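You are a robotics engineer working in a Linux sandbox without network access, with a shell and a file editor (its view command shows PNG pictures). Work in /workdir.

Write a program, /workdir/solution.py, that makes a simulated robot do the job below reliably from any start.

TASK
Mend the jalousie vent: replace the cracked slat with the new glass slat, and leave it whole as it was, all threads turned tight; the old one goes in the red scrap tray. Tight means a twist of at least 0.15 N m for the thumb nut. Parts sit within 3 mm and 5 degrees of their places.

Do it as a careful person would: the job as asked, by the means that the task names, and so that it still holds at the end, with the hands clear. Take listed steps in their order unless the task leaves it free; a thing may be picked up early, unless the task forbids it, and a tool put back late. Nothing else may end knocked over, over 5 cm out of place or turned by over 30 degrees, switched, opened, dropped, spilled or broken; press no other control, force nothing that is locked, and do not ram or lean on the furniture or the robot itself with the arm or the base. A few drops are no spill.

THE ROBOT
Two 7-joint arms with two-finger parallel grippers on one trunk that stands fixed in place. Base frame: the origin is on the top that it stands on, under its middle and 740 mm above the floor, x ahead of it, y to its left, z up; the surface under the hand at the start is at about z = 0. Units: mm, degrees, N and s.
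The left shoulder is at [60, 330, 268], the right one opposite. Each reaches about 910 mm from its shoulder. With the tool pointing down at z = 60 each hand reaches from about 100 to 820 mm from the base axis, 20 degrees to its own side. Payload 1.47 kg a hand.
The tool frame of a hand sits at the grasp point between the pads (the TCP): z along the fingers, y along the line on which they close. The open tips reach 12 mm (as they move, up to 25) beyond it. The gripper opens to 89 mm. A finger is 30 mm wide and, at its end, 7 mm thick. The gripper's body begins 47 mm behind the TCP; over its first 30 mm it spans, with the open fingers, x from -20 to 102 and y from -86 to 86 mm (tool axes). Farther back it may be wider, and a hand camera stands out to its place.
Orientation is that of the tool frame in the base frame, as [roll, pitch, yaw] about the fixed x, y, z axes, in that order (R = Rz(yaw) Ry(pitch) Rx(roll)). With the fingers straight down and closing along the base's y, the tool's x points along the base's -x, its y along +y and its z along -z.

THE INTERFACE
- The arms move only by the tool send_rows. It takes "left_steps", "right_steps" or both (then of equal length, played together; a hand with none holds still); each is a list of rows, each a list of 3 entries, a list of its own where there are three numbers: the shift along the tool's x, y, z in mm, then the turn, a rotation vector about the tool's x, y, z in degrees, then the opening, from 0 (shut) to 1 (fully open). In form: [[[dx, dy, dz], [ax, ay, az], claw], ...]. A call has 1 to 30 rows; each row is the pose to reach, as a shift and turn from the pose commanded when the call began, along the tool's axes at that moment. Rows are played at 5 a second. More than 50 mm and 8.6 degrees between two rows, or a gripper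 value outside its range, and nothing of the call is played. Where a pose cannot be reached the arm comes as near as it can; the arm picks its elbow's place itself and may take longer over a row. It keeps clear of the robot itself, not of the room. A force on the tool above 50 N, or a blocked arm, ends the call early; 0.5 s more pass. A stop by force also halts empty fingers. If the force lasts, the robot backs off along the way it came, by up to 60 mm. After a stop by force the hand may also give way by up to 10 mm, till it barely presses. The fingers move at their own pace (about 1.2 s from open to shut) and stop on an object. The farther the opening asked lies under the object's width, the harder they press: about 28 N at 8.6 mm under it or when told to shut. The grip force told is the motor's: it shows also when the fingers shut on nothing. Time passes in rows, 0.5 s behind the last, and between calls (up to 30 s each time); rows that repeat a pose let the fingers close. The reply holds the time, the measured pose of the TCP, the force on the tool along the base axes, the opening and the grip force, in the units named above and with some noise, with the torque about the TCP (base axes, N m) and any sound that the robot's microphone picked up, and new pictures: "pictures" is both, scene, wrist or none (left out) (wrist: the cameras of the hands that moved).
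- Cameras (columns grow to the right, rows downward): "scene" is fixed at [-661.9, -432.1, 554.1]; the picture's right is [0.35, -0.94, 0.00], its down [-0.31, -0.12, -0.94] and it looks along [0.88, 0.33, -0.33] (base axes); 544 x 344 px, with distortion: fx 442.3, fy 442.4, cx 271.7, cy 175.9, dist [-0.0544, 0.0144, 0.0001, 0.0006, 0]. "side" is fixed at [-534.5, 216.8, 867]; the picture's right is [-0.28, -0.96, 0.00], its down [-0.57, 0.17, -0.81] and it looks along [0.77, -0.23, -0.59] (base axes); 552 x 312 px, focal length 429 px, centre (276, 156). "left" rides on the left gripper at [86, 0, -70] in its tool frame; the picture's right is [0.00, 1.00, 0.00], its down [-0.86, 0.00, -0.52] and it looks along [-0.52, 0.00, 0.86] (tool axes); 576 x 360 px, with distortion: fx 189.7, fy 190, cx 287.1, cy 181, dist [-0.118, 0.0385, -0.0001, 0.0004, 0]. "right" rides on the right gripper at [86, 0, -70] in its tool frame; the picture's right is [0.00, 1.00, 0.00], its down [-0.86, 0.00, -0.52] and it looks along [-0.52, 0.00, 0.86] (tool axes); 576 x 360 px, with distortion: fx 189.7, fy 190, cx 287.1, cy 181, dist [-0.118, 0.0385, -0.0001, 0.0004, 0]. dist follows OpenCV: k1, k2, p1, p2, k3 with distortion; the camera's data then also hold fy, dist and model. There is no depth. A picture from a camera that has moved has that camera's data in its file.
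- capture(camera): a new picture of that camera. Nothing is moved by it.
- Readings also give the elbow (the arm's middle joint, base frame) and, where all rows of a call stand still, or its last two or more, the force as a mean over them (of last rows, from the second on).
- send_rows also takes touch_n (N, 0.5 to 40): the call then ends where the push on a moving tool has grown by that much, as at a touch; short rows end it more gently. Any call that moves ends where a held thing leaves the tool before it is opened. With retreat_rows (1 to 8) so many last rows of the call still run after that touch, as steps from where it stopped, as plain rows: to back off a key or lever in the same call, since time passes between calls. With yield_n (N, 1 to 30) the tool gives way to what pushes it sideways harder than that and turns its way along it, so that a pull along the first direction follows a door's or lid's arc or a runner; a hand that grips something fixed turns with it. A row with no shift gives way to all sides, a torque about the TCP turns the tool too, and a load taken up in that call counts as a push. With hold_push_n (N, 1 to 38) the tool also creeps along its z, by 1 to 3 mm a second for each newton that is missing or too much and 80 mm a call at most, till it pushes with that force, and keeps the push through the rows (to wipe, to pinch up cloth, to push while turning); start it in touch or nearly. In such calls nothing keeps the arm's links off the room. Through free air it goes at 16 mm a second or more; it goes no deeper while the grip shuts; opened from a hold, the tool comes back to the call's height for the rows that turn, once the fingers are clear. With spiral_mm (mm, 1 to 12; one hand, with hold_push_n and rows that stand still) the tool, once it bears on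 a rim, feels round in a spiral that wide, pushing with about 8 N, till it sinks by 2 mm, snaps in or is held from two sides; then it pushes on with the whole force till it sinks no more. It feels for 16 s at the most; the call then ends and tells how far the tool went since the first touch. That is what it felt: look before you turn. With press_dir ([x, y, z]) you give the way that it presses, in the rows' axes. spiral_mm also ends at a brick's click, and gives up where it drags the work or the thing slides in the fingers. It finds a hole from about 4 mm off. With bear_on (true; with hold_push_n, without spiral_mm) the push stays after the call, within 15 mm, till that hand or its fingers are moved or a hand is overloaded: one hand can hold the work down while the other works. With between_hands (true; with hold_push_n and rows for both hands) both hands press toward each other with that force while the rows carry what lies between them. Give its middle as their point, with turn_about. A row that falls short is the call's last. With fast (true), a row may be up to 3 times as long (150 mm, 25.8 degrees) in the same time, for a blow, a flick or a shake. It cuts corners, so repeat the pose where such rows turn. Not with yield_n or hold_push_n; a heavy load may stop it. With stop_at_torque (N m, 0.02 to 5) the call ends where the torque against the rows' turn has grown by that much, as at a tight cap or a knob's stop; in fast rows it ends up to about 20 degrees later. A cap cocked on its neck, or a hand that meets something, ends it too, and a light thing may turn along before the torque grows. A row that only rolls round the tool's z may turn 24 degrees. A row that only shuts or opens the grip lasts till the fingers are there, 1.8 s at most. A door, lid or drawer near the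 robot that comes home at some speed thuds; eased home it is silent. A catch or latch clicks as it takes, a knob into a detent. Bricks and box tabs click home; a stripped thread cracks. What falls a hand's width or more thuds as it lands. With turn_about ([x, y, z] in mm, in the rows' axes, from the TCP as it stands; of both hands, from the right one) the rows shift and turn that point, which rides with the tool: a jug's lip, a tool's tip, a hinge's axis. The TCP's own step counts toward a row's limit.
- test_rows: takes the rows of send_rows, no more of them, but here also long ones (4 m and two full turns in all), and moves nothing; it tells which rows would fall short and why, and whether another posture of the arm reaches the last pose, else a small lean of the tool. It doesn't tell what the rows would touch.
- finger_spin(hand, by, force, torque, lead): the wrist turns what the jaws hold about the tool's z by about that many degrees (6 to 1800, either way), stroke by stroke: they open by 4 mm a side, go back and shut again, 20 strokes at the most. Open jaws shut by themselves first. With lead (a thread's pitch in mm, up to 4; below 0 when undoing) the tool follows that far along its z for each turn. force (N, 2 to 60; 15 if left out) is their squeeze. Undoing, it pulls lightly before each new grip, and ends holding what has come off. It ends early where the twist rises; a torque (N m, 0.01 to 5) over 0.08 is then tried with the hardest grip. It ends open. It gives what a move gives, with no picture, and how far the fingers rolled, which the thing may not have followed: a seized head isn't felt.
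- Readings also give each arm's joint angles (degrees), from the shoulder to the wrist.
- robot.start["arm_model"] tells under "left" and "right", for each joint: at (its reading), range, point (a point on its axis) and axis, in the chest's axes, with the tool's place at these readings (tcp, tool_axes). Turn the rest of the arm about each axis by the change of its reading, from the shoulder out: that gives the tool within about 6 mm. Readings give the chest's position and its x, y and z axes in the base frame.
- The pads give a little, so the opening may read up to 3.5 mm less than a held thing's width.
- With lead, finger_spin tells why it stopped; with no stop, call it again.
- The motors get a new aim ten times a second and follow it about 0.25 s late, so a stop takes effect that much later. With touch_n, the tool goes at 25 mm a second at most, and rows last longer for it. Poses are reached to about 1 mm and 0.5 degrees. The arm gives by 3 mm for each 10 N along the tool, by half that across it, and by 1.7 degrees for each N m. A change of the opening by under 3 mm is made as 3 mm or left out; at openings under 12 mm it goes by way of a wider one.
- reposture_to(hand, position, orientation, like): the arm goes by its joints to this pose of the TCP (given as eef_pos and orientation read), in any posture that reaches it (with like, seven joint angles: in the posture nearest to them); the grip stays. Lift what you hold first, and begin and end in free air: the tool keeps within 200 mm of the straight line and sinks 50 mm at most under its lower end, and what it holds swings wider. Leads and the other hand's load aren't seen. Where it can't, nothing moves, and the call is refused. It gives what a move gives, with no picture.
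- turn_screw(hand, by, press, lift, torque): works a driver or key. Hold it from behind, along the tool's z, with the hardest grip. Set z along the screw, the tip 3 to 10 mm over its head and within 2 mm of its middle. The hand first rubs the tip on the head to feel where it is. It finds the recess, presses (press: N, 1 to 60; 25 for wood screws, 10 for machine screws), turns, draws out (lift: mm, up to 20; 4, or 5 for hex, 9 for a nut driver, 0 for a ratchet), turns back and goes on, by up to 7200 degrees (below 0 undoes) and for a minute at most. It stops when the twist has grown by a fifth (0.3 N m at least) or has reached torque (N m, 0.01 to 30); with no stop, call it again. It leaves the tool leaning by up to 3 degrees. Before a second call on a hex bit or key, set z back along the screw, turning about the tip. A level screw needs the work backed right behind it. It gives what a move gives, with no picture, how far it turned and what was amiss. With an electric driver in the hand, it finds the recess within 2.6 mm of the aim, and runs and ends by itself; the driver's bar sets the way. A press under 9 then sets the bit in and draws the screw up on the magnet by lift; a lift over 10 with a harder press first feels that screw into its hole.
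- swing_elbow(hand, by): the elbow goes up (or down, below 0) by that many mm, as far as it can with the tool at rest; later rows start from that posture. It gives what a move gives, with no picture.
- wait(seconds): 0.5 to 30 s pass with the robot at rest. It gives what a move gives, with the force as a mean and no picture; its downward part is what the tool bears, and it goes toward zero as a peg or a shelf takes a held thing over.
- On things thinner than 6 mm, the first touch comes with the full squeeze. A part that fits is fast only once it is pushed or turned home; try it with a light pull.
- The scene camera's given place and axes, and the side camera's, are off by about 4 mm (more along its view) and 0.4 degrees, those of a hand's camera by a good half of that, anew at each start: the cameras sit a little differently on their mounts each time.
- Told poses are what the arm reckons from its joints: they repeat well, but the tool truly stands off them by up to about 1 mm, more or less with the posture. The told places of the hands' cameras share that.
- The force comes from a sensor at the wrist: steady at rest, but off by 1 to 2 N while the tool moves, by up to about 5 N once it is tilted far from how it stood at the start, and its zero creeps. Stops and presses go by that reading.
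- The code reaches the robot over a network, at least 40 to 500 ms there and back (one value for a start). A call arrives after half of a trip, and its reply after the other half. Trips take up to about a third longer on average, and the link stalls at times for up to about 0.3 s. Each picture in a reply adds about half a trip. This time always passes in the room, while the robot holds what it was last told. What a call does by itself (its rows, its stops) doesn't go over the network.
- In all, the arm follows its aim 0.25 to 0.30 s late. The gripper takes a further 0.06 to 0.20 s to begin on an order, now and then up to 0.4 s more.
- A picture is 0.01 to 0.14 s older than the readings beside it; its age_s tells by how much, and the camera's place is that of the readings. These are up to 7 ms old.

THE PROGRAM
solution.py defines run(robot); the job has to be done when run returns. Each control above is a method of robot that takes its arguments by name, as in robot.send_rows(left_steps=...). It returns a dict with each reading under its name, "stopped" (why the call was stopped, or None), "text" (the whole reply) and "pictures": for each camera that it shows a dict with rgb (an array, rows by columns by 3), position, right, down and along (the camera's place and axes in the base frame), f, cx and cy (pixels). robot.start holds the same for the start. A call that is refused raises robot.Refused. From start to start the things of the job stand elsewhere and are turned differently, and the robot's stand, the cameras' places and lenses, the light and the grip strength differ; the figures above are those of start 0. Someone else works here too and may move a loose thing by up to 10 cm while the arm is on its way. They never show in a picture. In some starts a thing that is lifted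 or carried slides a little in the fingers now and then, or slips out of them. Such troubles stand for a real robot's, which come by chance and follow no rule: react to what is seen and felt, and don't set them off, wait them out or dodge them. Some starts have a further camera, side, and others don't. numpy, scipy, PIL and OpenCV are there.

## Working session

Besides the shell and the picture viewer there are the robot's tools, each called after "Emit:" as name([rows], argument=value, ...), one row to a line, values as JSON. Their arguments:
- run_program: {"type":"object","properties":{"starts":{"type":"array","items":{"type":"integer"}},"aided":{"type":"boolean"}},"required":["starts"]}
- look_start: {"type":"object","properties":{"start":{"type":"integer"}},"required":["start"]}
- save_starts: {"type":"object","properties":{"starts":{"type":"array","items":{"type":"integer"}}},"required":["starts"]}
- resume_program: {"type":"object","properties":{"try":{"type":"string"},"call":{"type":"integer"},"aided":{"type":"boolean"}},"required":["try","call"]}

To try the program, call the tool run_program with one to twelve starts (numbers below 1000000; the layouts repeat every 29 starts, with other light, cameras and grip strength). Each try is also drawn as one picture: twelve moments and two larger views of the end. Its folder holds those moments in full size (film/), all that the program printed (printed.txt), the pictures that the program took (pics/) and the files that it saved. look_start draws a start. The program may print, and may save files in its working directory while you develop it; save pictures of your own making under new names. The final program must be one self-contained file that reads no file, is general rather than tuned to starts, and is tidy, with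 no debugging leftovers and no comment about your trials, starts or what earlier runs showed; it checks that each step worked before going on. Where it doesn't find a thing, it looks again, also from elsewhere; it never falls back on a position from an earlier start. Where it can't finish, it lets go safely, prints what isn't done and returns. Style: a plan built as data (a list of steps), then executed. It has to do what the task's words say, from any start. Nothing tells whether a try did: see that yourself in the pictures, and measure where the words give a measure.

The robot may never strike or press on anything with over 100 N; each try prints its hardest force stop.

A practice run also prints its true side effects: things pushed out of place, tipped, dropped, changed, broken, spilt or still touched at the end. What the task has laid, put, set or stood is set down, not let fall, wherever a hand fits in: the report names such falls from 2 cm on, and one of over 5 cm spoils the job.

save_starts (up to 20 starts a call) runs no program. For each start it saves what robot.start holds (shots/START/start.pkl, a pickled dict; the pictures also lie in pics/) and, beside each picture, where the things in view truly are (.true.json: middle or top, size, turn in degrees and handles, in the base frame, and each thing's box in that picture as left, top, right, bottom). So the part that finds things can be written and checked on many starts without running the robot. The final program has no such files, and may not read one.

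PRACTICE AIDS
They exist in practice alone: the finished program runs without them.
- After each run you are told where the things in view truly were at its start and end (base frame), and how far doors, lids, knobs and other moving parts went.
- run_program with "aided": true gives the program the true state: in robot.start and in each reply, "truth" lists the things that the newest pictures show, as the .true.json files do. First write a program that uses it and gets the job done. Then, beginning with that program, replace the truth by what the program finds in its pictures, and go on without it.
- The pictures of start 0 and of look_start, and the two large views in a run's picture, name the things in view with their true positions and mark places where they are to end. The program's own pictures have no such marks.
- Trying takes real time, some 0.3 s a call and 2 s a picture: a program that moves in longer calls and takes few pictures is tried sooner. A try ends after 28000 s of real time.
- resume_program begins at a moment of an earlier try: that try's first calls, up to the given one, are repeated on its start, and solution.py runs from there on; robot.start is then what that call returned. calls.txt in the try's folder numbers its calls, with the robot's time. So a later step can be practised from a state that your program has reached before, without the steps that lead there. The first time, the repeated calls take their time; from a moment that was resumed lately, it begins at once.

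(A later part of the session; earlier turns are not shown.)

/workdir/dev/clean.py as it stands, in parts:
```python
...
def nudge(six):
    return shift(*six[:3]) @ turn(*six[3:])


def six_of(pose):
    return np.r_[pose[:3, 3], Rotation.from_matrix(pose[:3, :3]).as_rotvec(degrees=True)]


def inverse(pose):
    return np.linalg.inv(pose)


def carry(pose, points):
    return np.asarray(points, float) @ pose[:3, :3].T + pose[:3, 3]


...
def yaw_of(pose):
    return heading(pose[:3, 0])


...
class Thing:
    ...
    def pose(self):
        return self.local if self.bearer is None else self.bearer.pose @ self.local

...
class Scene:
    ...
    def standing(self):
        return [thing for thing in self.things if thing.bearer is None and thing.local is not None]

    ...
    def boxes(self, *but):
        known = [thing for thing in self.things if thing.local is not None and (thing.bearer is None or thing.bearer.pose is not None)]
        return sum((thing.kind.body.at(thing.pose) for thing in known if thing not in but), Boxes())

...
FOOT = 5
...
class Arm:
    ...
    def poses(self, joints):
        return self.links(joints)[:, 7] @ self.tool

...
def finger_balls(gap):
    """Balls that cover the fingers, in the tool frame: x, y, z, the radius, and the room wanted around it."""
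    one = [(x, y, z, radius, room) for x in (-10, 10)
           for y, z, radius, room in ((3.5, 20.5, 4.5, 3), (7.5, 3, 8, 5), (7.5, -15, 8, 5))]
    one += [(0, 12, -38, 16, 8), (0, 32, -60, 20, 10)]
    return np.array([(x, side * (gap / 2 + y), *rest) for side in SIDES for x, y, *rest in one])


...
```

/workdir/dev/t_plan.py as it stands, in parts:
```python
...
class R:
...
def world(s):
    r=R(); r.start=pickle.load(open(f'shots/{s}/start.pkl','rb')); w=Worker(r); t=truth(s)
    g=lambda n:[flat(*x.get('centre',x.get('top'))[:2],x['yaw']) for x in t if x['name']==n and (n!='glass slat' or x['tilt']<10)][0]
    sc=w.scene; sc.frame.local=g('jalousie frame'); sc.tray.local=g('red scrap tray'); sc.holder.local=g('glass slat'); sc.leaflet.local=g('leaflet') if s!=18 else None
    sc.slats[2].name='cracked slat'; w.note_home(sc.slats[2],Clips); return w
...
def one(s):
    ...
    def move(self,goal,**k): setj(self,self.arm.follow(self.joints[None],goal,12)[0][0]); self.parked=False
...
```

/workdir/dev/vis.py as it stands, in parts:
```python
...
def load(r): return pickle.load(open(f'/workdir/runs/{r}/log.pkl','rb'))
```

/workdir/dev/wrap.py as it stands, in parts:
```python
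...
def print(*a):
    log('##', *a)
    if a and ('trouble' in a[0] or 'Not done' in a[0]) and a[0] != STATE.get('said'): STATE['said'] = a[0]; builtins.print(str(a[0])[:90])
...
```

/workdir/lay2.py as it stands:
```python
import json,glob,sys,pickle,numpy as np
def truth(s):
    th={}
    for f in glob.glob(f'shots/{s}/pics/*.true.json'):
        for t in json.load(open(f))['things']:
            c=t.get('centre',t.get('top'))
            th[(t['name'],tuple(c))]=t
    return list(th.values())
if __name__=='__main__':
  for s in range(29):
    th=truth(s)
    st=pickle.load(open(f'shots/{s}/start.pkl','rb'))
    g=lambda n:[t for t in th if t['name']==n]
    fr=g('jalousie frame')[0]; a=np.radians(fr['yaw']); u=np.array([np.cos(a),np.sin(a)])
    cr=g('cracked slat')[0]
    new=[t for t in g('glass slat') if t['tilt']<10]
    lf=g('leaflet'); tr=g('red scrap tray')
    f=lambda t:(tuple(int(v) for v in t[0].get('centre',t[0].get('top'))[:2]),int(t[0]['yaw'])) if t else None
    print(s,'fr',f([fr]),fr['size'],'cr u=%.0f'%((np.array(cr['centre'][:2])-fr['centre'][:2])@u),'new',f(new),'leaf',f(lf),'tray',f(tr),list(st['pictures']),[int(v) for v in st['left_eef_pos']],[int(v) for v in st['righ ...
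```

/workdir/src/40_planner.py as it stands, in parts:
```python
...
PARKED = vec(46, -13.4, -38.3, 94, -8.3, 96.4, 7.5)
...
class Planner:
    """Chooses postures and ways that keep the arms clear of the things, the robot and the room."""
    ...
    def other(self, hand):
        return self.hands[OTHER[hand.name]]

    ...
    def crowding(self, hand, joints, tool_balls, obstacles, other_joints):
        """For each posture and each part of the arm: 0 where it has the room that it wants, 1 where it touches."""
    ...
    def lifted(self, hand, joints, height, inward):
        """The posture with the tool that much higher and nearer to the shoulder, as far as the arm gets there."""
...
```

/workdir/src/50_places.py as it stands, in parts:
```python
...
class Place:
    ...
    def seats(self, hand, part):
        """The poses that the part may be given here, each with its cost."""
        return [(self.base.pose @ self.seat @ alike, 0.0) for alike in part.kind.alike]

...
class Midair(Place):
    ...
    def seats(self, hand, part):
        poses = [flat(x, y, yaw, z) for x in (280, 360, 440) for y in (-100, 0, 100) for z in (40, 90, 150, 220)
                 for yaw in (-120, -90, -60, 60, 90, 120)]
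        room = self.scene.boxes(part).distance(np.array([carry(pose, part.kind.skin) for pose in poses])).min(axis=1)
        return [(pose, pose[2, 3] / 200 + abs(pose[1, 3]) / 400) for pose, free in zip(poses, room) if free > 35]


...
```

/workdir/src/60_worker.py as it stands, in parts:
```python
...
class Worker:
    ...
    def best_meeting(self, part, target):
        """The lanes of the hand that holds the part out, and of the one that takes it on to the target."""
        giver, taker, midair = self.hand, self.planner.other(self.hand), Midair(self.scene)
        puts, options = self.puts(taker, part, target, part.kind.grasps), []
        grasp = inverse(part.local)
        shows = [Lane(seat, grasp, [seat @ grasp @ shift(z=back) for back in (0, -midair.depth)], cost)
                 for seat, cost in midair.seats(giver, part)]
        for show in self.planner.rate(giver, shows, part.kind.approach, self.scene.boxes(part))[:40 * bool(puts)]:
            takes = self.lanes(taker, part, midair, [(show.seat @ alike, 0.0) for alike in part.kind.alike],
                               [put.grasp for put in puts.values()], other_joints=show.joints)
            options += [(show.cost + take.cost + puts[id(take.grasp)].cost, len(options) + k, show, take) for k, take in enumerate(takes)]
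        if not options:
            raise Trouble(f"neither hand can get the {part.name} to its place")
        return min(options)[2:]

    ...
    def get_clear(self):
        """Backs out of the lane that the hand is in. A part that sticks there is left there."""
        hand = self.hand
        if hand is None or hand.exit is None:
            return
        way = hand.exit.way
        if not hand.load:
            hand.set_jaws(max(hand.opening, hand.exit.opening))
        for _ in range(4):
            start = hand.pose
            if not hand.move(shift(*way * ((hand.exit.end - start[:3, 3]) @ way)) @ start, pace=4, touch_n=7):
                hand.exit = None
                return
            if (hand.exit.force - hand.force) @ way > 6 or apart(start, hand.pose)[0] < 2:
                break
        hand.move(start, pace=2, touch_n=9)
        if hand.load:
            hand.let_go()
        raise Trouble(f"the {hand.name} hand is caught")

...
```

```bash
cd /workdir && cat src/28_scene.py src/24_fit.py dev/t_plan.py dev/lg.sh
```

```text
# ---------------------------------------------------------------- where the things are

WHOLE_TABLE = vec(0, -680), vec(1020, 680)
# How far off a thing may be, in mm and degrees: seen from close by, held in the jaws, and come to rest in its seat.
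CLOSE_BY = vec(6, 6, 0.7, 0.1, 0.1, 3)
IN_JAWS = vec(3, 0.2, 1, 0.2, 4, 0.2)
IN_SEAT = vec(3, 3, 3, 3, 3, 3)


def levelled(pose):
    return flat(*pose[:2, 3], yaw_of(pose))


def apart(first, second):
    """The distance and the angle between two poses."""
    step = six_of(inverse(first) @ second)
    return np.linalg.norm(step[:3]), np.linalg.norm(step[3:])


class Scene:
    """The things of the job, and what the pictures tell of their places."""

    def __init__(self):
        self.frame, self.holder = Thing("vent", FRAME), Thing("slat holder", HOLDER)
        self.tray, self.leaflet = Thing("scrap tray", TRAY), Thing("leaflet", LEAFLET)
        self.slats = [Thing("slat", SLAT, seat, self.frame) for seat in SLAT_SEATS]
        self.things = [self.frame, self.tray, self.leaflet, self.holder, *self.slats,
                       Thing("new slat", SLAT, shift(z=10) @ turn(z=90), self.holder),
                       Thing("keeper bar", BAR, shift(z=POST_TOP), self.frame),
                       Thing("first nut", NUT, shift(-STUD_OFFSET, 0, BAR_TOP), self.frame),
                       Thing("second nut", NUT, shift(STUD_OFFSET, 0, BAR_TOP), self.frame)]

    def __getitem__(self, name):
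        return next(thing for thing in self.things if thing.name == name)

    def standing(self):
        return [thing for thing in self.things if thing.bearer is None and thing.local is not None]

    def riders(self, bearer):
        return [thing for thing in self.things if thing.bearer is bearer and thing.kind.snug]

    def boxes(self, *but):
        known = [thing for thing in self.things if thing.local is not None and (thing.bearer is None or thing.bearer.pose is not None)]
        return sum((thing.kind.body.at(thing.pose) for thing in known if thing not in but), Boxes())

    def shape_of(self, thing):
        solids = thing.kind.solids + [solid.at(rider.local) for rider in self.riders(thing) for solid in rider.kind.solids]
        own = sum((rider.kind.body.at(rider.local) for rider in self.things if rider.bearer is thing), thing.kind.body)
        return Shape(solids, 360 / thing.kind.turns, own if thing.kind is not TRAY else Boxes())

    def others(self, thing):
        return self.boxes(thing, *(rider for rider in self.things if rider.bearer is thing))

    def measure(self, thing, pose, views, spread, reaches=(6, 3, 2), **options):
        return fit(self.shape_of(thing), pose, views, spread, reaches, self.others(thing), **options)

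    def find(self, thing, views, low, high):
        """The best fit for a thing that stands on the table between two corners, or None."""
        shape, others, fits = self.shape_of(thing), self.others(thing), []
        for pose, score in search(shape, views, low, high, 5 if thing.kind.width else 10, 4, others):
            found = fit(shape, pose, views, ON_TABLE, (10, 6, 4, 3), others)
            if score > 0.12 and found.support > 0.15 and found.agreeing > 15:
                fits.append((score * found.support, len(fits), found))
        return max(fits)[-1] if fits else None

    def find_all(self, views):
        """Looks for the things that aren't found yet. Tells whether none is missing."""
        for thing in (self.frame, self.tray, self.leaflet, self.holder):
            found = thing.local is None and self.find(thing, views, *WHOLE_TABLE)
            if found:
                thing.local = found.pose
        return len(self.standing()) == 4

    def follow(self, thing, view, far=False):
        """Measures a thing on the table anew from close by; with far, it may have been moved. Tells whether it is seen."""
        starts = [levelled(thing.pose)]
        found = far and self.find(thing, [view], thing.pose[:2, 3] - 130, thing.pose[:2, 3] + 130)
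        if found:
            nearest = min((found.pose @ alike for alike in thing.kind.alike), key=lambda pose: apart(pose, thing.pose)[1])
            starts += [nearest] if apart(nearest, thing.pose)[1] < 60 else []
        best = max((self.measure(thing, start, [view], CLOSE_BY, (10, 5, 3, 2)) for start in starts), key=lambda one: one.support)
        if best.support < 0.3 or best.agreeing < 15:
            return False
        thing.local = best.pose
        return True

    def follow_in_jaws(self, part, view):
        """Measures how a held part has slid along the pads and turned between them."""
        pads = part.bearer.pose @ shift(z=PAD)
        grip = inverse(pads) @ part.pose
        found = fit(Shape([solid.at(grip) for solid in part.kind.solids]), pads, [view], IN_JAWS, (8, 4, 3, 2))
        if found.support > 0.3:
            part.rest(found.pose @ grip, part.bearer)

    def taped_slat(self, views):
        """The slat that is marked as cracked by blue tape, or None."""
        face = lattice(np.linspace(-65, 65, 40), 0, np.linspace(35, 73, 12))
        blue = [np.sum(evidence(views, "blue", carry(slat.pose, face), self.boxes(slat))) for slat in self.slats]
        second, first = sorted(blue)[-2:]
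        return self.slats[np.argmax(blue)] if first > 2 * second + 2 else None


# ---------------------------------------------------------------- finding shapes in pictures

ON_TABLE = vec(15, 15, 0, 0, 0, 8)
MOUNT_SPREAD = vec(2.5, 2.5, 3.5, 0.3, 0.3, 0.3)


def evidence(views, colour, points, hidden_by=Boxes()):
    """For each point, the share of the views onto it that show the colour there."""
    shown, count = np.zeros(len(points)), np.zeros(len(points))
    for view in views:
        pixels, seen = view.project(points)
        seen[seen] = ~(view.hidden_by + hidden_by).hide(view.pose[:3, 3], points[seen])
        columns, rows = np.rint(pixels[seen]).astype(int).T
        shown[seen] += view.maps[colour][rows, columns]
        count += seen
    return shown / np.maximum(count, 1 + 0.25 * (len(views) > 2))


def search(shape, views, low, high, step, count, blocked=Boxes()):
    """The likeliest places of a shape that stands on the table, between two corners, with their scores."""
    pad = math.ceil((np.linalg.norm(shape.edges[:, 0, :2], axis=1).max() + 30) / step)
    xs, ys = (np.arange(-pad, math.ceil((b - a) / step) + pad) * step + a for a, b in zip(low, high))
    layers, marks = {}, []
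    for solid in shape.solids:
        share = 1 / sum(other.colour == solid.colour for other in shape.solids) / len(set(shape.edge_colours))
        for points, sign in zip(solid.paint(), (1.0, -0.7)):
            for point in points:
                key = solid.colour, step * round(point[2] / step)
                if key not in layers:
                    layers[key] = evidence(views, key[0], lattice(xs, ys, key[1])).reshape(len(xs), -1).astype(np.float32)
                marks.append((layers[key], point, sign * share / len(points)))
    yaws = np.linspace(0, shape.period, max(1, round(shape.period * pad / 80)), endpoint=False)
    scores = np.zeros((len(yaws), len(xs) - 2 * pad, len(ys) - 2 * pad), np.float32)
    for score, yaw in zip(scores, yaws):
        cells = pad + np.rint(carry(turn(z=yaw), [mark[1] for mark in marks])[:, :2] / step).astype(int)
        for (layer, _, weight), (i, j) in zip(marks, cells):
            score += np.float32(weight) * layer[i:i + score.shape[0], j:j + score.shape[1]]
    scores[:, blocked.distance(lattice(xs[pad:-pad], ys[pad:-pad], 8)).reshape(scores.shape[1:]) < 0] = -1
    peaks = np.argwhere(scores == ndimage.maximum_filter(scores, (9, 7, 7), mode=("wrap", "nearest", "nearest")))
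    peaks = peaks[np.argsort(-scores[tuple(peaks.T)])[:count]]
    return [(flat(xs[i + pad], ys[j + pad], yaws[k]), float(scores[k, i, j])) for k, i, j in peaks]


def match_edges(shape, pose, view, camera, hidden_by, reach):
    """Looks across each visible edge of the shape, up to reach pixels, for the picture's edge of that colour."""
    eye, edges = carry(inverse(pose), camera[:3, 3]), shape.edges
    facing = np.einsum("nfk,nk->nf", edges[:, 2:4], eye - edges[:, 0]) > 0
    pixels, seen = view.project(carry(pose, edges[:, 0]), camera)
    seen &= facing[:, 0] != facing[:, 1]
    seen[seen] = ~(shape.boxes.at(pose) + view.hidden_by + hidden_by).hide(camera[:3, 3], carry(pose, edges[seen, 0]))
    edges, pixels, colours = edges[seen], pixels[seen], shape.edge_colours[seen]
    if not len(edges):
        return np.zeros((0, 3)), np.zeros((0, 2)), np.zeros((0, 2)), np.zeros(0)
    along = view.project(carry(pose, edges[:, 0] + edges[:, 1]), camera)[0] - pixels
    outward = unit(along[:, ::-1] * (1, -1) + 1e-9)
    outward *= np.sign(np.sum(outward * (pixels - view.project(carry(pose, edges[:, 4]), camera)[0]), axis=1))[:, None]
    offsets = np.arange(-reach - 2, reach + 2.1, 0.5)
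    line = pixels[:, None] + offsets[:, None] * outward[:, None]
    strip = [line + side * outward[:, None, ::-1] * (1, -1) for side in (-1, 0, 1)]
    rgb = np.mean([sample(view.rgb, row) for row in strip], axis=0)
    colour = np.zeros(line.shape[:2])
    for name in set(colours):
        colour[colours == name] = sample(view.maps[name], line[colours == name])
    steep = np.linalg.norm(rgb[:, 5:-3] - rgb[:, 3:-5], axis=2) + 1e-6
    ends = np.clip(colour[:, :-8] - colour[:, 8:], 0, 1)
    best = np.clip(np.argmax(steep * ends * np.exp(-0.5 * (offsets[4:-4] / reach) ** 2), axis=1), 2, steep.shape[1] - 3)
    rows, near = np.arange(len(best))[:, None], best[:, None] + np.arange(-2, 3)
    crest = np.maximum(steep[rows, near] - 0.6 * steep[rows, near].max(axis=1, keepdims=True), 0)
    offset = np.sum(crest * offsets[4:-4][near], axis=1) / crest.sum(axis=1)
    weight = np.clip(2 * ends[rows[:, 0], best] - 0.5, 0, 1) * np.clip(steep[rows[:, 0], best] / 12, 0, 1)
    return edges[:, 0], pixels + offset[:, None] * outward, outward, weight * np.clip(np.linalg.norm(along, axis=1) * 2, 0, 1) ** 0.5


@dataclasses.dataclass
class Fit:
    pose: np.ndarray
    mount: np.ndarray
    support: float
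    agreeing: float
    doubt: np.ndarray


def fit(shape, pose, views, spread=ON_TABLE, reaches=(10, 6, 3, 2), hidden_by=Boxes(), with_mount=False):
    """Lays the shape's edges onto those in the views. spread tells how far off each of the pose's six values may be."""
    spread = np.r_[spread, MOUNT_SPREAD * with_mount]
    free, values = spread > 0, np.zeros(12)

    def unpack(scaled):
        values[free] = scaled * spread[free]
        return pose @ nudge(values[:6]), nudge(values[6:])

    def misses(scaled):
        place, mount = unpack(scaled)
        return np.concatenate([np.sum((view.project(carry(place, points), view.pose @ mount)[0] - found) * outward, axis=1)
                               for view, (points, found, outward, _) in zip(views, matches)])

    scaled = np.zeros(free.sum())
    for reach in reaches:
        place, mount = unpack(scaled)
        matches = [match_edges(shape, place, view, view.pose @ mount, hidden_by, reach) for view in views]
        weights = np.concatenate([match[3] for match in matches])
        for tolerance in reach * vec(0.6, 0.3, 0.2, 0.2):
            miss = misses(scaled)
            slopes = np.column_stack([(misses(scaled + 1e-4 * axis) - miss) / 1e-4 for axis in np.eye(len(scaled))])
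            trust = weights / (1 + (miss / tolerance) ** 2) ** 2
            normal = slopes.T @ (slopes * trust[:, None]) + np.eye(len(scaled))
            scaled = scaled - np.linalg.solve(normal, slopes.T @ (miss * trust) + scaled)
    agreeing = float(np.sum(weights * (np.abs(misses(scaled)) < 0.5 * reaches[-1])))
    doubt = np.zeros(12)
    doubt[free] = np.sqrt(np.diag(np.linalg.inv(normal))) * spread[free]
    return Fit(*unpack(scaled), agreeing / max(len(weights), 1), agreeing, doubt[:6])
import sys,pickle,time,os
os.environ['OMP_NUM_THREADS']='1'; os.environ['OPENBLAS_NUM_THREADS']='1'
sys.path.insert(0,'/workdir'); os.chdir('/workdir')
from lay2 import truth
exec(open('/workdir/dev/clean.py').read())
np.set_printoptions(precision=0,suppress=True,linewidth=200)
class R:
    class Refused(Exception): pass
def world(s):
    r=R(); r.start=pickle.load(open(f'shots/{s}/start.pkl','rb')); w=Worker(r); t=truth(s)
    g=lambda n:[flat(*x.get('centre',x.get('top'))[:2],x['yaw']) for x in t if x['name']==n and (n!='glass slat' or x['tilt']<10)][0]
    sc=w.scene; sc.frame.local=g('jalousie frame'); sc.tray.local=g('red scrap tray'); sc.holder.local=g('glass slat'); sc.leaflet.local=g('leaflet') if s!=18 else None
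    sc.slats[2].name='cracked slat'; w.note_home(sc.slats[2],Clips); return w
def setj(h,q): h.joints=q; h.pose=h.arm.poses(q[None])[0]
def one(s):
    w=world(s); out=[]; t0=time.process_time(); legs=[0]
    def repose(self,pose,joints): setj(self,joints); self.parked=False; legs[0]+=1
    def move(self,goal,**k): setj(self,self.arm.follow(self.joints[None],goal,12)[0][0]); self.parked=False
    Hand.repose=repose; Hand.move=move
    words=''
    try:
        for h in w.hands.values():
            for k in range(8): h.move(raised(h.pose,max(380-h.pose[2,3],0)/(8-k)))
        w.park_both()
        for words,act,*a in PLAN[2:]:
            part,target=w.scene[a[0]],w.places[a[1]]
            hand,lane=w.best_pick(part,target); w.change_to(hand); hand.gap=part.kind.approach
            w.planner.travel(hand,lane.joints)
            part.rest(hand.pose@inverse(lane.grasp),hand); hand.load=part; hand.gap=part.kind.width
            if lane.sweep: hand.move(hand.pose@turn(z=-lane.sweep/4)); hand.move(hand.pose@turn(z=-lane.sweep/4))
            if not w.lanes(hand,part,target,target.seats(hand,part),[inverse(part.local)]):
                show,take=w.best_meeting(part,target); w.planner.travel(hand,show.joints); t=w.planner.other(hand); t.gap=18; w.planner.travel(t,take.joints)
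                for k in (30,15,0): t.move(take.seat@shift(z=k)@take.grasp)
                hand.load=None; t.take(part,take.seat,take.grasp); t.gap=6; hand.gap=18; hand.move(hand.pose@shift(z=-50)); w.hand=t; w.planner.park(hand)
                out.append('OVER %s %s %s %.1f %.1f'%(show.seat[:3,3],six_of(lane.grasp@DOWN)[[0,4]],six_of(take.grasp@DOWN)[[0,4]],show.cost,take.cost)); hand=t
            put=w.lanes(hand,part,target,target.seats(hand,part),[inverse(part.local)])[0]
            w.planner.travel(hand,put.joints)
            hand.load=None; part.rest(put.seat,target.base,target); hand.gap=part.kind.approach
            g=six_of(lane.grasp@DOWN); extra=''
            if part.kind is SLAT: extra='a%d'%g[4]
            if isinstance(target,Tray): extra+='b%d'%np.degrees(np.arccos(put.seat[2,2]))
            if lane.sweep or put.sweep: extra='s%d'%(lane.sweep or put.sweep) if (lane.sweep or put.sweep)!=240 else ''
            out.append('%s%.1f/%.1f%s'%(hand.name[0].upper(),lane.cost,put.cost,extra))
        w.park_both()
    except (Trouble,IndexError) as e: out.append('FAIL '+words+': '+str(e))
    return '%2d %2.0fs %d '%(s,time.process_time()-t0,legs[0])+' '.join(out)
if __name__=='__main__':
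    from multiprocessing import Pool
    for r in Pool(2).imap(one,[int(a) for a in sys.argv[1:]] or range(29)): print(r,flush=True)
#!/bin/bash
# lg.sh run from-pattern to-pattern : compact log
awk -v a="$2" -v b="$3" '$0~a{p=1} p&&$0~b&&!($0~a){exit} p' /workdir/runs/$1/log.txt | grep -vE "REPOSE.*g[0-9.]+  $|r? 1x\[.*Mz.*  $|find@" | sed -E "s/\{'stop_at_torque'/{T/; s/\{'touch_n': ([0-9.]+)\}/T\1/; s/\[0.0 0.0 /[/; s/the force on the tool changed by as much as w/touch/; s/ t[0-9]+ / /; s/ Mz-?0.0[0-9]//; s/ tilt0 *$//" | cut -c1-${4:-140}
```

```bash
cd /workdir && cat dev/wrap.py dev/vis.py build.sh; cat src/30_arm.py
```

```text
# ================= dev logging =================
import os, pickle, builtins, time, traceback
LOG = open('log.txt', 'w'); PICS = []; STATE = {'n': 0, 't': 0, 'truth': None}
def log(*a): builtins.print(*a, file=LOG, flush=True)
def print(*a):
    log('##', *a)
    if a and ('trouble' in a[0] or 'Not done' in a[0]) and a[0] != STATE.get('said'): STATE['said'] = a[0]; builtins.print(str(a[0])[:90])
def r1(v, n=1): return '[' + ' '.join(('%%.%df' % n) % x for x in np.ravel(v)) + ']'
def p6(P): return r1(np.r_[P[:3, 3], yaw_of(P)])
class Spy:
    def __init__(s, robot): s.r = robot; s.start = robot.start; s.Refused = robot.Refused; s.last = dict(robot.start)
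    def __getattr__(s, name):
        f = getattr(s.r, name)
        def call(**k):
            STATE['n'] += 1
            try: rep = f(**k)
            except s.Refused as e:
                log('%d REFUSED %s %s' % (STATE['n'], name, e)); raise
            if name == 'capture':
                cam = k['camera']; STATE['truth'] = rep.get('truth')
                PICS.append(dict(tag=str(STATE['n']), cam=cam, pic=rep['pictures'][cam], read={a: b for a, b in s.last.items() if a not in ('pictures', 'truth', 'arm_model')}, truth=rep.get('truth')))
                return rep
            s.last = rep
            h = k.get('hand') or ('left' if 'left_steps' in k else 'right'); rows = k.get(h + '_steps')
            opt = {a: b for a, b in k.items() if a not in (h + '_steps', 'position', 'orientation', 'like', 'hand')}
            what = '%dx%s%s' % (len(rows), r1(rows[-1][0]), r1(rows[-1][1], 0) if np.abs(rows[-1][1]).max() > .5 else '') if rows else 'REPOSE dq%.0f' % np.abs(np.subtract(k['like'], rep[h + '_joint angles'])).max()
            odd = [l[:150] for l in rep['text'].split('\n') if any(w in l for w in ('reach', 'leant', 'sound', 'heard', 'thud', 'crack', 'click', 'went since'))]
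            log('%d t%d %s %s %s-> %s F%s Mz%.2f g%.1f %s %s' % (STATE['n'], rep['time_s'], h[0], what, opt or '', r1(rep[h + '_eef_pos']), r1(rep[h + '_wrist_force']), rep[h + '_moment'][2], rep[h + '_finger_gap'], 'STOP ' + rep['stopped'].split(': ', 1)[-1][:45] if rep['stopped'] else '', odd or ''))
            return rep
        return call
NAMES = {'vent': 'jalousie frame', 'scrap tray': 'red scrap tray', 'first nut': 'thumb nut', 'second nut': 'thumb nut', 'new slat': 'glass slat'}
def true_of(thing, pose):
    c = [t for t in STATE['truth'] or [] if t['name'] == NAMES.get(thing.name, thing.name)]
    if not c: return ''
    mid = carry(pose, (0, 0, {NUT: 8, BAR: 6, SLAT: 37.5}.get(thing.kind, 0)))
    t = min(c, key=lambda t: np.linalg.norm(np.subtract(t.get('centre', t.get('top')), mid)))
    return 'err%s tilt%s' % (r1(np.r_[mid - t.get('centre', t.get('top')), wrap(yaw_of(pose) - t['yaw'], 90)][[0, 1, 2, 3] if thing.kind.width else [0, 1, 3]]), t.get('tilt'))
_measure, _find, _taped = _jaws = Scene.follow_in_jaws
def jaws(self, part, view):
    global fit
    before, got, real = part.pose, [], fit
    fit = lambda *a, **k: got.append(real(*a, **k)) or got[-1]
    try: _jaws(self, part, view)
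    finally: fit = real
    f = got[-1]
    log('   jaws@%s %s d%s s%.2f n%d %s own tilt%.1f' % (PICS[-1]['tag'], part.name, r1(six_of(inverse(before) @ part.pose)), f.support, f.agreeing, true_of(part, part.pose), np.degrees(np.arccos(min(1, part.pose[2, 2])))))
    PICS[-1]['jaws'] = dict(name=part.name, before=before, after=part.pose, tool=part.bearer.pose, camera=view.pose)
Scene.follow_in_jaws = jaws
Scene.measure, Scene.find, Scene.taped_slat
def measure(self, thing, pose, views, spread, *a, **k):
    f = _measure(self, thing, pose, views, spread, *a, **k)
    log('   fit@%s %s %s d%s s%.2f n%d %s %s' % (PICS[-1]['tag'], thing.name, 'jaws' if spread is IN_JAWS else 'seat' if spread is IN_SEAT else '', r1(six_of(inverse(pose) @ f.pose)), f.support, f.agreeing, true_of(thing, f.pose), 'mount' + r1(six_of(f.mount), 2) if k.get('with_mount') else ''))
    PICS[-1].setdefault('fits', []).append(dict(name=thing.name, start=pose, pose=f.pose, spread=spread, camera=views[-1].pose, things=[(t.name, t.local, getattr(t.bearer, 'name', None)) for t in self.things]))
    return f
def find(self, thing, views, low, high):
    f = _find(self, thing, views, low, high)
    log('   find@%s %s %s' % (PICS[-1]['tag'], thing.name, f and '%s s%.2f n%d %s' % (p6(f.pose), f.support, f.agreeing, true_of(thing, f.pose))))
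    return f
def taped(self, views):
    face = lattice(np.linspace(-65, 65, 40), 0, np.linspace(35, 73, 12))
    log('   blue', r1([np.sum(evidence(views, "blue", carry(slat.pose, face), self.boxes(slat))) for slat in self.slats]))
    return _taped(self, views)
_jaws = Scene.follow_in_jaws
def jaws(self, part, view):
    global fit
    before, got, real = part.pose, [], fit
    fit = lambda *a, **k: got.append(real(*a, **k)) or got[-1]
    try: _jaws(self, part, view)
    finally: fit = real
    f = got[-1]
    log('   jaws@%s %s d%s s%.2f n%d %s own tilt%.1f' % (PICS[-1]['tag'], part.name, r1(six_of(inverse(before) @ part.pose)), f.support, f.agreeing, true_of(part, part.pose), np.degrees(np.arccos(min(1, part.pose[2, 2])))))
    PICS[-1]['jaws'] = dict(name=part.name, before=before, after=part.pose, tool=part.bearer.pose, camera=view.pose)
Scene.follow_in_jaws = jaws
Scene.measure, Scene.find, Scene.taped_slat = measure, find, taped
_run = run
def run(robot):
    try: _run(Spy(robot))
    except Exception:
        log(traceback.format_exc()); builtins.print('CRASH', traceback.format_exc()[-300:])
    finally:
        pickle.dump(PICS, open('log.pkl', 'wb')); log('cpu', time.process_time())
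import pickle,sys,time,glob,os
sys.path.insert(0,'/workdir/dev'); sys.path.insert(0,'/workdir')
from mont import mont
from lay2 import truth
for f in ['00_head','10_geometry','20_views','22_shapes','24_fit','26_things']: exec(open(f'/workdir/src/{f}.py').read())
np.set_printoptions(precision=2,suppress=True,linewidth=170)
def toolpose(r,h):
    T=np.eye(4); T[:3,:3]=Rotation.from_euler('xyz',r[h+'_orientation'],degrees=True).as_matrix(); T[:3,3]=r[h+'_eef_pos']; return T
def gripper_boxes(gap):
    tip=25-13*np.clip((gap-45)/44,0,1)**2
    B=[(shift(0,0,-78),(78,130,64))]
    for s in(-1,1):
        B+=[(shift(0,s*(gap/2+8),tip-30),(34,20,63)),(shift(0,s*(gap/4+32),tip-70),(38,gap/2+30,48))]
    return Boxes(B)
def logview(l,mount=np.eye(4)):
    h=l['cam']
    hb=gripper_boxes(l['read'][h+'_finger_gap']).at(toolpose(l['read'],h)) if h in('left','right') else None
    return View(l['pic'],mount,hb)
def draw(v,items,mount=np.eye(4),sc=2,reach=2,hb=Boxes()):
    im=cv2.resize(v.rgb[:,:,::-1].astype(np.uint8),None,fx=sc,fy=sc,interpolation=cv2.INTER_CUBIC)
    for shape,pose in items:
        pts,found,out,w=match_edges(shape,pose,v,v.pose@mount,hb,reach)
        px=v.project(carry(pose,pts),v.pose@mount)[0]
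        for p,f,o,ww in zip(px,found,out,w):
            c=(0,255,0) if ww>.3 and abs((p-f)@o)<1 else (0,0,255) if ww>.3 else (255,0,255)
            cv2.circle(im,tuple(np.rint(((p+.5)*sc-.5)*16).astype(int)),16,c,-1,cv2.LINE_AA,4)
    return im
def load(r): return pickle.load(open(f'/workdir/runs/{r}/log.pkl','rb'))
#!/bin/bash
# build.sh [dev]
cd /workdir; cat src/*.py > dev/clean.py
if [ "$1" = dev ]; then cat dev/clean.py dev/wrap.py > solution.py; else cp dev/clean.py solution.py; fi
python3 -m py_compile solution.py; wc -l solution.py


# ---------------------------------------------------------------- the arms

HANDS = ("left", "right")
OTHER = {"left": "right", "right": "left"}
OUTWARD = {"left": 1.0, "right": -1.0}

# Balls that cover the upright right arm: link, then x, y, z from the shoulder, then the radius.
ARM_BALLS = np.array([
    (0, 0, 0, -258, 66), (0, 0, 0, -188, 50), (0, 0, 0, -118, 50), (1, 0, 0, -58, 52), (1, 0, 0, 0, 56),
    (2, 0, 80, 0, 58), (2, 0, 72, 72, 54), (2, 0, 25, 142, 52), (3, 0, 0, 212, 48), (3, 40, 0, 282, 54),
    (4, 52, -85, 293, 52), (4, 10, -75, 347, 50), (4, -25, -15, 392, 48), (4, -25, 0, 452, 44),
    (5, -25, 0, 512, 44), (5, -25, 0, 572, 44), (5, -25, -25, 635, 44), (6, -50, 20, 635, 44),
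    (6, -101, 0, 627, 46), (6, -101, 0, 702, 42)], float)
# Balls that cover the gripper's body and its camera, in the tool frame.
HAND_BALLS = np.array([
    (0, 0, -140, 42), (0, 0, -100, 44), (0, 28, -82, 30), (0, -28, -82, 30), (86, 0, -72, 20), (55, 0, -110, 16),
    (-40, 0, -105, 26)], float)
FOOT = 5
ELBOW = 8
FOREARM = 13


class Arm:
    """The kinematics of one arm. All methods work on many postures at once."""

    def __init__(self, start, hand):
        model = start["arm_model"][hand]
        chest, tool = np.eye(4), np.eye(4)
        chest[:3, :3], chest[:3, 3] = np.transpose(start["chest axes"]), start["chest position"]
        tool[:3, :3], tool[:3, 3] = np.transpose(model["tool_axes"]), model["tcp"]
        self.side = OUTWARD[hand]
        self.limits = np.array(model["range"])
        self.set_joints(carry(chest, model["point"]), unit(np.array(model["axis"]) @ chest[:3, :3].T))
        upright = self.links(-np.array([model["at"]]))[0]
        self.tool = upright[7] @ chest @ tool
        self.set_joints(*self.joint_lines(upright))
        self.shoulder = vec(*self.points[0, :2], self.points[1, 2])
        self.ball_links = np.r_[ARM_BALLS[:, 0].astype(int), [7] * len(HAND_BALLS)]
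        self.ball_points = np.r_[self.shoulder + ARM_BALLS[:, 1:4] * (1, -self.side, 1), carry(self.tool, HAND_BALLS[:, :3])]
        self.ball_radii = np.r_[ARM_BALLS[:, 4], HAND_BALLS[:, 3]]

    def set_joints(self, points, axes):
        self.points, self.axes = points, axes
        self.twists = np.zeros((7, 4, 4))
        self.twists[:, :3, :3] = np.cross(np.eye(3), axes[:, None])
        self.twists[:, :3, 3] = np.cross(points, axes)

    def joint_lines(self, links):
        turns = links[..., :7, :3, :3]
        return (turns @ self.points[..., None])[..., 0] + links[..., :7, :3, 3], (turns @ self.axes[..., None])[..., 0]

    def links(self, joints):
        angle = np.radians(joints)[..., None, None]
        links = np.tile(np.eye(4), (len(joints), 8, 1, 1))
        links[:, 1:] += np.sin(angle) * self.twists + (1 - np.cos(angle)) * (self.twists @ self.twists)
        for i in range(2, 8):
            links[:, i] = links[:, i - 1] @ links[:, i]
        return links

    def poses(self, joints):
        return self.links(joints)[:, 7] @ self.tool

    def follow(self, joints, poses, rounds):
        """Moves toward the poses with the least joint motion, as the robot does. Also gives the miss."""
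        for done in range(rounds + 1):
            links = self.links(joints)
            tool = links[:, 7] @ self.tool
            spin = 0.5 * np.cross(tool[:, :3, :3], poses[..., :3, :3], axisa=-2, axisb=-2).sum(axis=1)
            error = np.concatenate([(poses[..., :3, 3] - tool[:, :3, 3]) / 300, spin], axis=1)
            if done == rounds:
                flipped = np.sum(tool[:, :3, :3] * poses[..., :3, :3], axis=(1, 2)) < 2
                return joints, 300 * np.linalg.norm(error, axis=1) + 1000 * flipped
            points, axes = self.joint_lines(links)
            moves = np.concatenate([np.cross(axes, tool[:, None, :3, 3] - points) / 300, axes], axis=2)
            step = np.degrees(moves @ np.linalg.solve(moves.transpose(0, 2, 1) @ moves + 1e-3 * np.eye(6), error[..., None]))[..., 0]
            joints = joints + step / np.maximum(1, np.abs(step).max(axis=1, keepdims=True) / 20)

    def postures(self, poses):
        """Several postures for each pose, with the elbow in different places. Gives them and their poses' numbers."""
        swings = vec(-75, -50, -25, 0, 25, 50, 75)
        number, swing = np.repeat(np.arange(len(poses)), len(swings)), np.tile(swings, len(poses))
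        wrist = poses[number, :3, 3] - 247 * poses[number, :3, 2] - self.shoulder
        joints = np.tile(vec(0, 20, 0, 105, 0, 55, 0), (len(number), 1))
        joints[:, 0] = self.axes[0, 2] * (np.degrees(np.arctan2(wrist[:, 1], wrist[:, 0])) + 0.7 * swing)
        joints[:, 2] = -self.axes[2, 2] * swing
        now, wanted = self.poses(joints), poses[number]
        roll = np.sum(np.cross(now[:, :3, 0], wanted[:, :3, 0]) * wanted[:, :3, 2], axis=1)
        joints[:, 6] = self.axes[6, 2] * np.degrees(np.arctan2(roll, np.sum(now[:, :3, 0] * wanted[:, :3, 0], axis=1)))
        joints, miss = self.follow(joints, wanted, 14)
        return wrap(joints[miss < 0.5]), number[miss < 0.5]

    def balls(self, joints):
        links = self.links(joints)[:, self.ball_links]
        return (links[..., :3, :3] @ self.ball_points[..., None])[..., 0] + links[..., :3, 3]
```

```bash
cd /workdir && ./build.sh dev && timeout 560 python3 dev/t_plan.py
```

```text
1522 solution.py
 0 31s 28 L0.5/0.5 L0.5/0.7 R0.0/1.0 R0.0/0.1a20b52 R0.0/0.0a20 R0.0/0.0 L0.0/0.5 L0.0/0.5
 1 28s 32 R0.5/0.5 R0.5/0.9 R0.0/1.3 L0.1/1.4a-40b45 R0.2/0.0a20 R0.0/0.0 R0.0/0.5 R0.1/0.5
 2 26s 29 L0.5/0.6 R0.5/1.1 R0.0/1.1 R0.0/0.1a20b52 R0.0/0.0a20 R0.0/0.0 L0.0/0.5 R0.0/0.5
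 3 26s 31 L0.5/0.6 L1.1/1.2 R1.4/0.9 R0.0/0.1a20b52 R0.0/0.0a20 R0.1/1.4 L0.0/0.5 L0.0/1.0
 4 31s 31 R0.5/0.5 R0.5/0.7 R0.0/1.3 OVER [440. 100.  90.] [31. 20.] [51. 20.] 0.7 0.0 L1.2/0.6a20b52 R0.0/1.0a20 R0.0/0.0 R0.0/0.5 R0.0/0.5
 5 26s 32 L0.5/0.6 R0.7/0.7 R0.0/2.1 R0.0/0.1a20b52 R0.0/0.0a20 R0.1/0.0 L0.0/0.5 R0.0/0.7
 6 26s 35 L0.5/0.5 R0.5/0.8 L0.0/1.0 R0.2/0.0a0b52 R0.0/0.2a0 L0.0/0.0 L0.0/0.5 R0.0/0.5
 7 26s 33 R0.5/0.5 R0.5/1.1 L0.0/0.9 R0.1/0.2a-20b52 R0.0/0.0a20 L0.0/0.0 R0.0/0.5 R0.0/0.5
 8 23s 31 L0.5/0.8 L0.5/1.1 L0.0/3.9 R0.3/0.1a20b52 R0.0/0.0a40 L1.8/0.0 L0.0/0.5 L0.0/0.5
 9 26s 29 L0.5/0.6 R0.5/1.2 R0.0/1.4 R0.2/0.1a0b52 R0.0/0.0a20 R0.0/0.0 L0.0/0.5 R0.0/0.5
10 30s 31 R0.5/0.5 R0.5/1.1 L0.0/1.2 R0.2/0.0a0b52 R0.0/0.0a20 L0.0/0.0 R0.0/0.5 R0.0/0.5
11 32s 29 R1.1/0.6s168 R0.5/0.6 R0.0/1.8 R0.0/0.0a20b52 L0.3/0.0a20 R0.0/0.0 R0.0/1.1s168 R0.0/0.5
12 30s 30 R0.6/0.5 R1.4/0.6 L0.0/1.0 R0.1/0.1a20b52 R0.0/0.1a20 L0.0/0.0 R0.0/0.6 R0.0/1.4
13 28s 17 R0.5/0.5 R0.5/0.8 L0.0/0.9 FAIL lay the cracked slat in the scrap tray: there is no clear way for the right arm
14 29s 31 R0.5/0.5 R0.5/0.6 L0.0/0.6 R0.2/0.0a0b52 R0.1/0.0a20 L0.0/0.0 R0.0/0.5 R0.0/0.5
15 31s 26 L0.5/0.5 L0.5/0.9 L0.0/1.4 L0.0/0.0a20b52 L0.1/0.0a20 L0.0/0.0 L0.0/0.5 L0.0/0.5
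16 31s 30 L0.5/0.5 L0.5/0.5 L0.0/0.8 L0.0/0.2a-20b52 L0.0/0.0a0 L0.0/0.0 L0.0/0.5 L0.0/0.5
17 28s 33 L0.5/0.5 R0.5/0.7 R0.1/1.5 R0.2/0.1a0b52 R0.0/0.0a20 R0.0/0.1 L0.0/0.5 R0.0/0.5
18 30s 29 L0.5/0.5 L0.5/0.6 R0.0/0.7 R0.0/0.1a-20b52 R0.0/0.0a20 R0.0/0.0 L0.0/0.5 L0.0/0.5
19 32s 35 R0.9/0.7 R0.5/0.5 R0.0/1.3 R0.3/0.0a0b52 L0.1/0.0a40 R0.1/0.0 R0.0/0.9 R0.0/0.5
20 27s 34 R0.5/0.5 L0.5/0.7 L0.0/1.3 R0.4/0.2a20b52 R0.0/0.2a40 L0.0/0.0 R0.0/0.5 L0.0/0.5
21 29s 30 R0.5/0.5 L0.5/0.6 L0.0/0.7 L0.0/0.7a0b52 L0.0/0.2a0 L0.0/0.0 R0.0/0.5 L0.0/0.5
22 27s 34 L0.5/0.5 R0.5/0.5 L0.0/1.0 R0.0/0.1a20b52 R0.0/0.2a0 L0.0/0.0 L0.0/0.5 R0.0/0.5
23 28s 31 L0.5/0.6 R0.5/0.6 R0.1/1.2 R0.0/0.1a20b52 R0.0/0.2a0 R0.0/0.1 L0.0/0.5 R0.0/0.5
24 30s 30 L0.5/0.5 L0.5/0.6 L0.0/1.7 L0.0/0.1a20b52 L0.0/0.0a20 L0.0/0.0 L0.0/0.5 L0.0/0.5
25 29s 30 R0.5/0.5 R0.5/1.1 R0.0/1.3 R0.2/0.0a0b52 R0.0/0.0a20 R0.0/0.0 R0.0/0.5 R0.4/0.5
26 30s 31 L0.5/0.5 L0.5/0.5 R0.0/0.6 L0.0/2.9a0b58 L0.4/0.0a20 L0.0/0.0 L0.0/0.5 L0.0/0.5
27 29s 33 R0.5/0.5 R0.6/0.7 R0.0/1.0 R0.0/1.0a-20b52 R0.0/0.0a20 R0.0/0.0 R0.0/0.5 R0.0/0.6
28 30s 28 R0.5/0.5 R0.5/0.9 R0.0/1.1 R0.2/0.0a0b52 R0.0/0.2a0 R0.0/0.0 R0.0/0.5 R0.2/0.5
```

```bash
cd /workdir && cat > /tmp/d13.py <<'E'
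import sys; sys.argv=['x']
exec(open('/workdir/dev/t_plan.py').read().split("if __name__")[0])
_t=Planner.travel
def travel(self,hand,goal):
    print(hand.name,'from',hand.joints,hand.pose[:3,3],'to',goal,hand.arm.poses(goal[None])[0][:3,3],hand.load and hand.load.name)
    try: _t(self,hand,goal)
    except Trouble:
        obstacles, balls = self.scene.boxes(hand.load), finger_balls(hand.gap) * (1, 1, 1, 1, 2)
        if hand.load:
            skin = carry(hand.load.local, hand.load.kind.skin)
            balls = np.r_[balls, np.c_[skin, np.zeros(len(skin)), np.full(len(skin), 30)]]
        np.set_printoptions(precision=2)
        for a,b in((hand.joints,goal),(hand.joints,self.lifted(hand,hand.joints,150,0)),(self.lifted(hand,hand.joints,150,0),PARKED),(PARKED,goal),(PARKED,self.lifted(hand,goal,150,0)),(self.lifted(hand,goal,150,0),goal)):
            j=np.linspace(a,b,30); c=self.crowding(hand,j,balls,obstacles,self.other(hand).joints); tools=hand.arm.poses(j)[:,:3,3]
            ends=c[[0,-1]].max(0); k=np.argmax((c-np.maximum(.6,ends)).max(0))
            print('wide',np.linalg.norm(tools - np.linspace(tools[0], tools[-1], len(tools)), axis=1).max(),'low',tools[:,2].min()-tools[[0,-1],2].min(),'ball',k+FOOT,c[:,k].max(),ends[k],c.shape)
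        raise
Planner.travel=travel
print(one(13))
w=world(13); print([(t.name,t.pose[:2,3],yaw_of(t.pose)) for t in w.scene.standing()])
E
python3 /tmp/d13.py | tail -13
```

```text
left from [ 66.  29.  -0. 101.   0.  50.  39.] [ 293. -198.   87.] to [ 46. -13. -38.  94.  -8.  96.   8.] [470. 330. 431.] None
right from [ 46. -13. -38.  94.  -8.  96.   8.] [ 470. -331.  431.] to [ 37.  20. -32. 123.  87.  67. -98.] [551. -92. 153.] None
right from [ 37.  20. -32. 123.  87.  67. -98.] [551. -92. 153.] to [ 91.  37. -34.  84. -27.  93. 123.] [411.  51. 224.] cracked slat
left from [ 46. -13. -38.  94.  -8.  96.   8.] [470. 330. 431.] to [ 42.  13.  -0.  91.   0.  75. -18.] [463. -39. 281.] None
right from [ 91.  42. -33.  72. -25. 102. 121.] [390.  87. 252.] to [ 46. -13. -38.  94.  -8.  96.   8.] [ 470. -331.  431.] None
wide 61.98521066207363 low 0.0 ball 38 6.602852529451487 0.0 (30, 39)
wide 11.121104279364792 low 0.0 ball 14 0.8180327488992531 0.808186100750655 (30, 39)
wide 75.37179193744711 low 0.0 ball 35 8.025604052089665 0.0 (30, 39)
wide 0.0 low 0.0 ball 43 0.8769135196844338 0.8769135196844338 (30, 39)
wide 15.79242340364377 low 0.0 ball 43 0.8769135196844338 0.8769135196844338 (30, 39)
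wide 15.79242340364377 low 0.0 ball 43 0.8769135196844338 0.8769135196844338 (30, 39)
13 28s 17 R0.5/0.5 R0.5/0.8 L0.0/0.9 FAIL lay the cracked slat in the scrap tray: there is no clear way for the right arm
[('vent', array([494.,   3.]), -26.999999999999993), ('scrap tray', array([853., 166.]), 3.0000000000000004), ('leaflet', array([546., 328.]), 4.0), ('slat holder', array([179.,  86.]), 3.0000000000000004)]
```

```bash
cd /workdir && python3 - <<'E'
import re
p='src/60_worker.py'; s=open(p).read()
s=s.replace("""                 for seat, cost in midair.seats(giver, part)]
""","""                 for seat, cost in midair.seats(giver, part) if (seat @ grasp - seat)[1, 3] * giver.arm.side > 0]
""")
open(p,'w').write(s)
p='src/32_hand.py'; s=open(p).read()
s=s.replace("""        for _ in range(4):
            miss = six_of(inverse(self.pose) @ goal)
            if np.linalg.norm(miss[:3]) < 0.35 and np.linalg.norm(miss[3:]) < 0.15:
                return
            self.move(goal, pace=5)
""","""        for share in (1, 0.7, 0.6, 0.5):
            miss = six_of(inverse(self.pose) @ goal)
            if np.linalg.norm(miss[:3]) < 0.35 and np.linalg.norm(miss[3:]) < 0.15:
                return
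            self.move(self.pose @ nudge(miss * share), pace=5)
""")
open(p,'w').write(s)
E
./build.sh dev && python3 dev/t_plan.py 4 13
```

```text
1522 solution.py
 4 33s 31 R0.5/0.5 R0.5/0.7 R0.0/1.3 OVER [440. 100.  90.] [31. 20.] [51. 20.] 0.7 0.0 L1.2/0.6a20b52 R0.0/1.0a20 R0.0/0.0 R0.0/0.5 R0.0/0.5
13 36s 34 R0.5/0.5 R0.5/0.8 L0.0/0.9 OVER [440.   0. 150.] [-59. -55.] [45.  0.] 0.9 0.0 L0.2/0.0a-54b52 R0.0/0.2a0 L0.0/0.0 R0.0/0.5 R0.1/0.5
```

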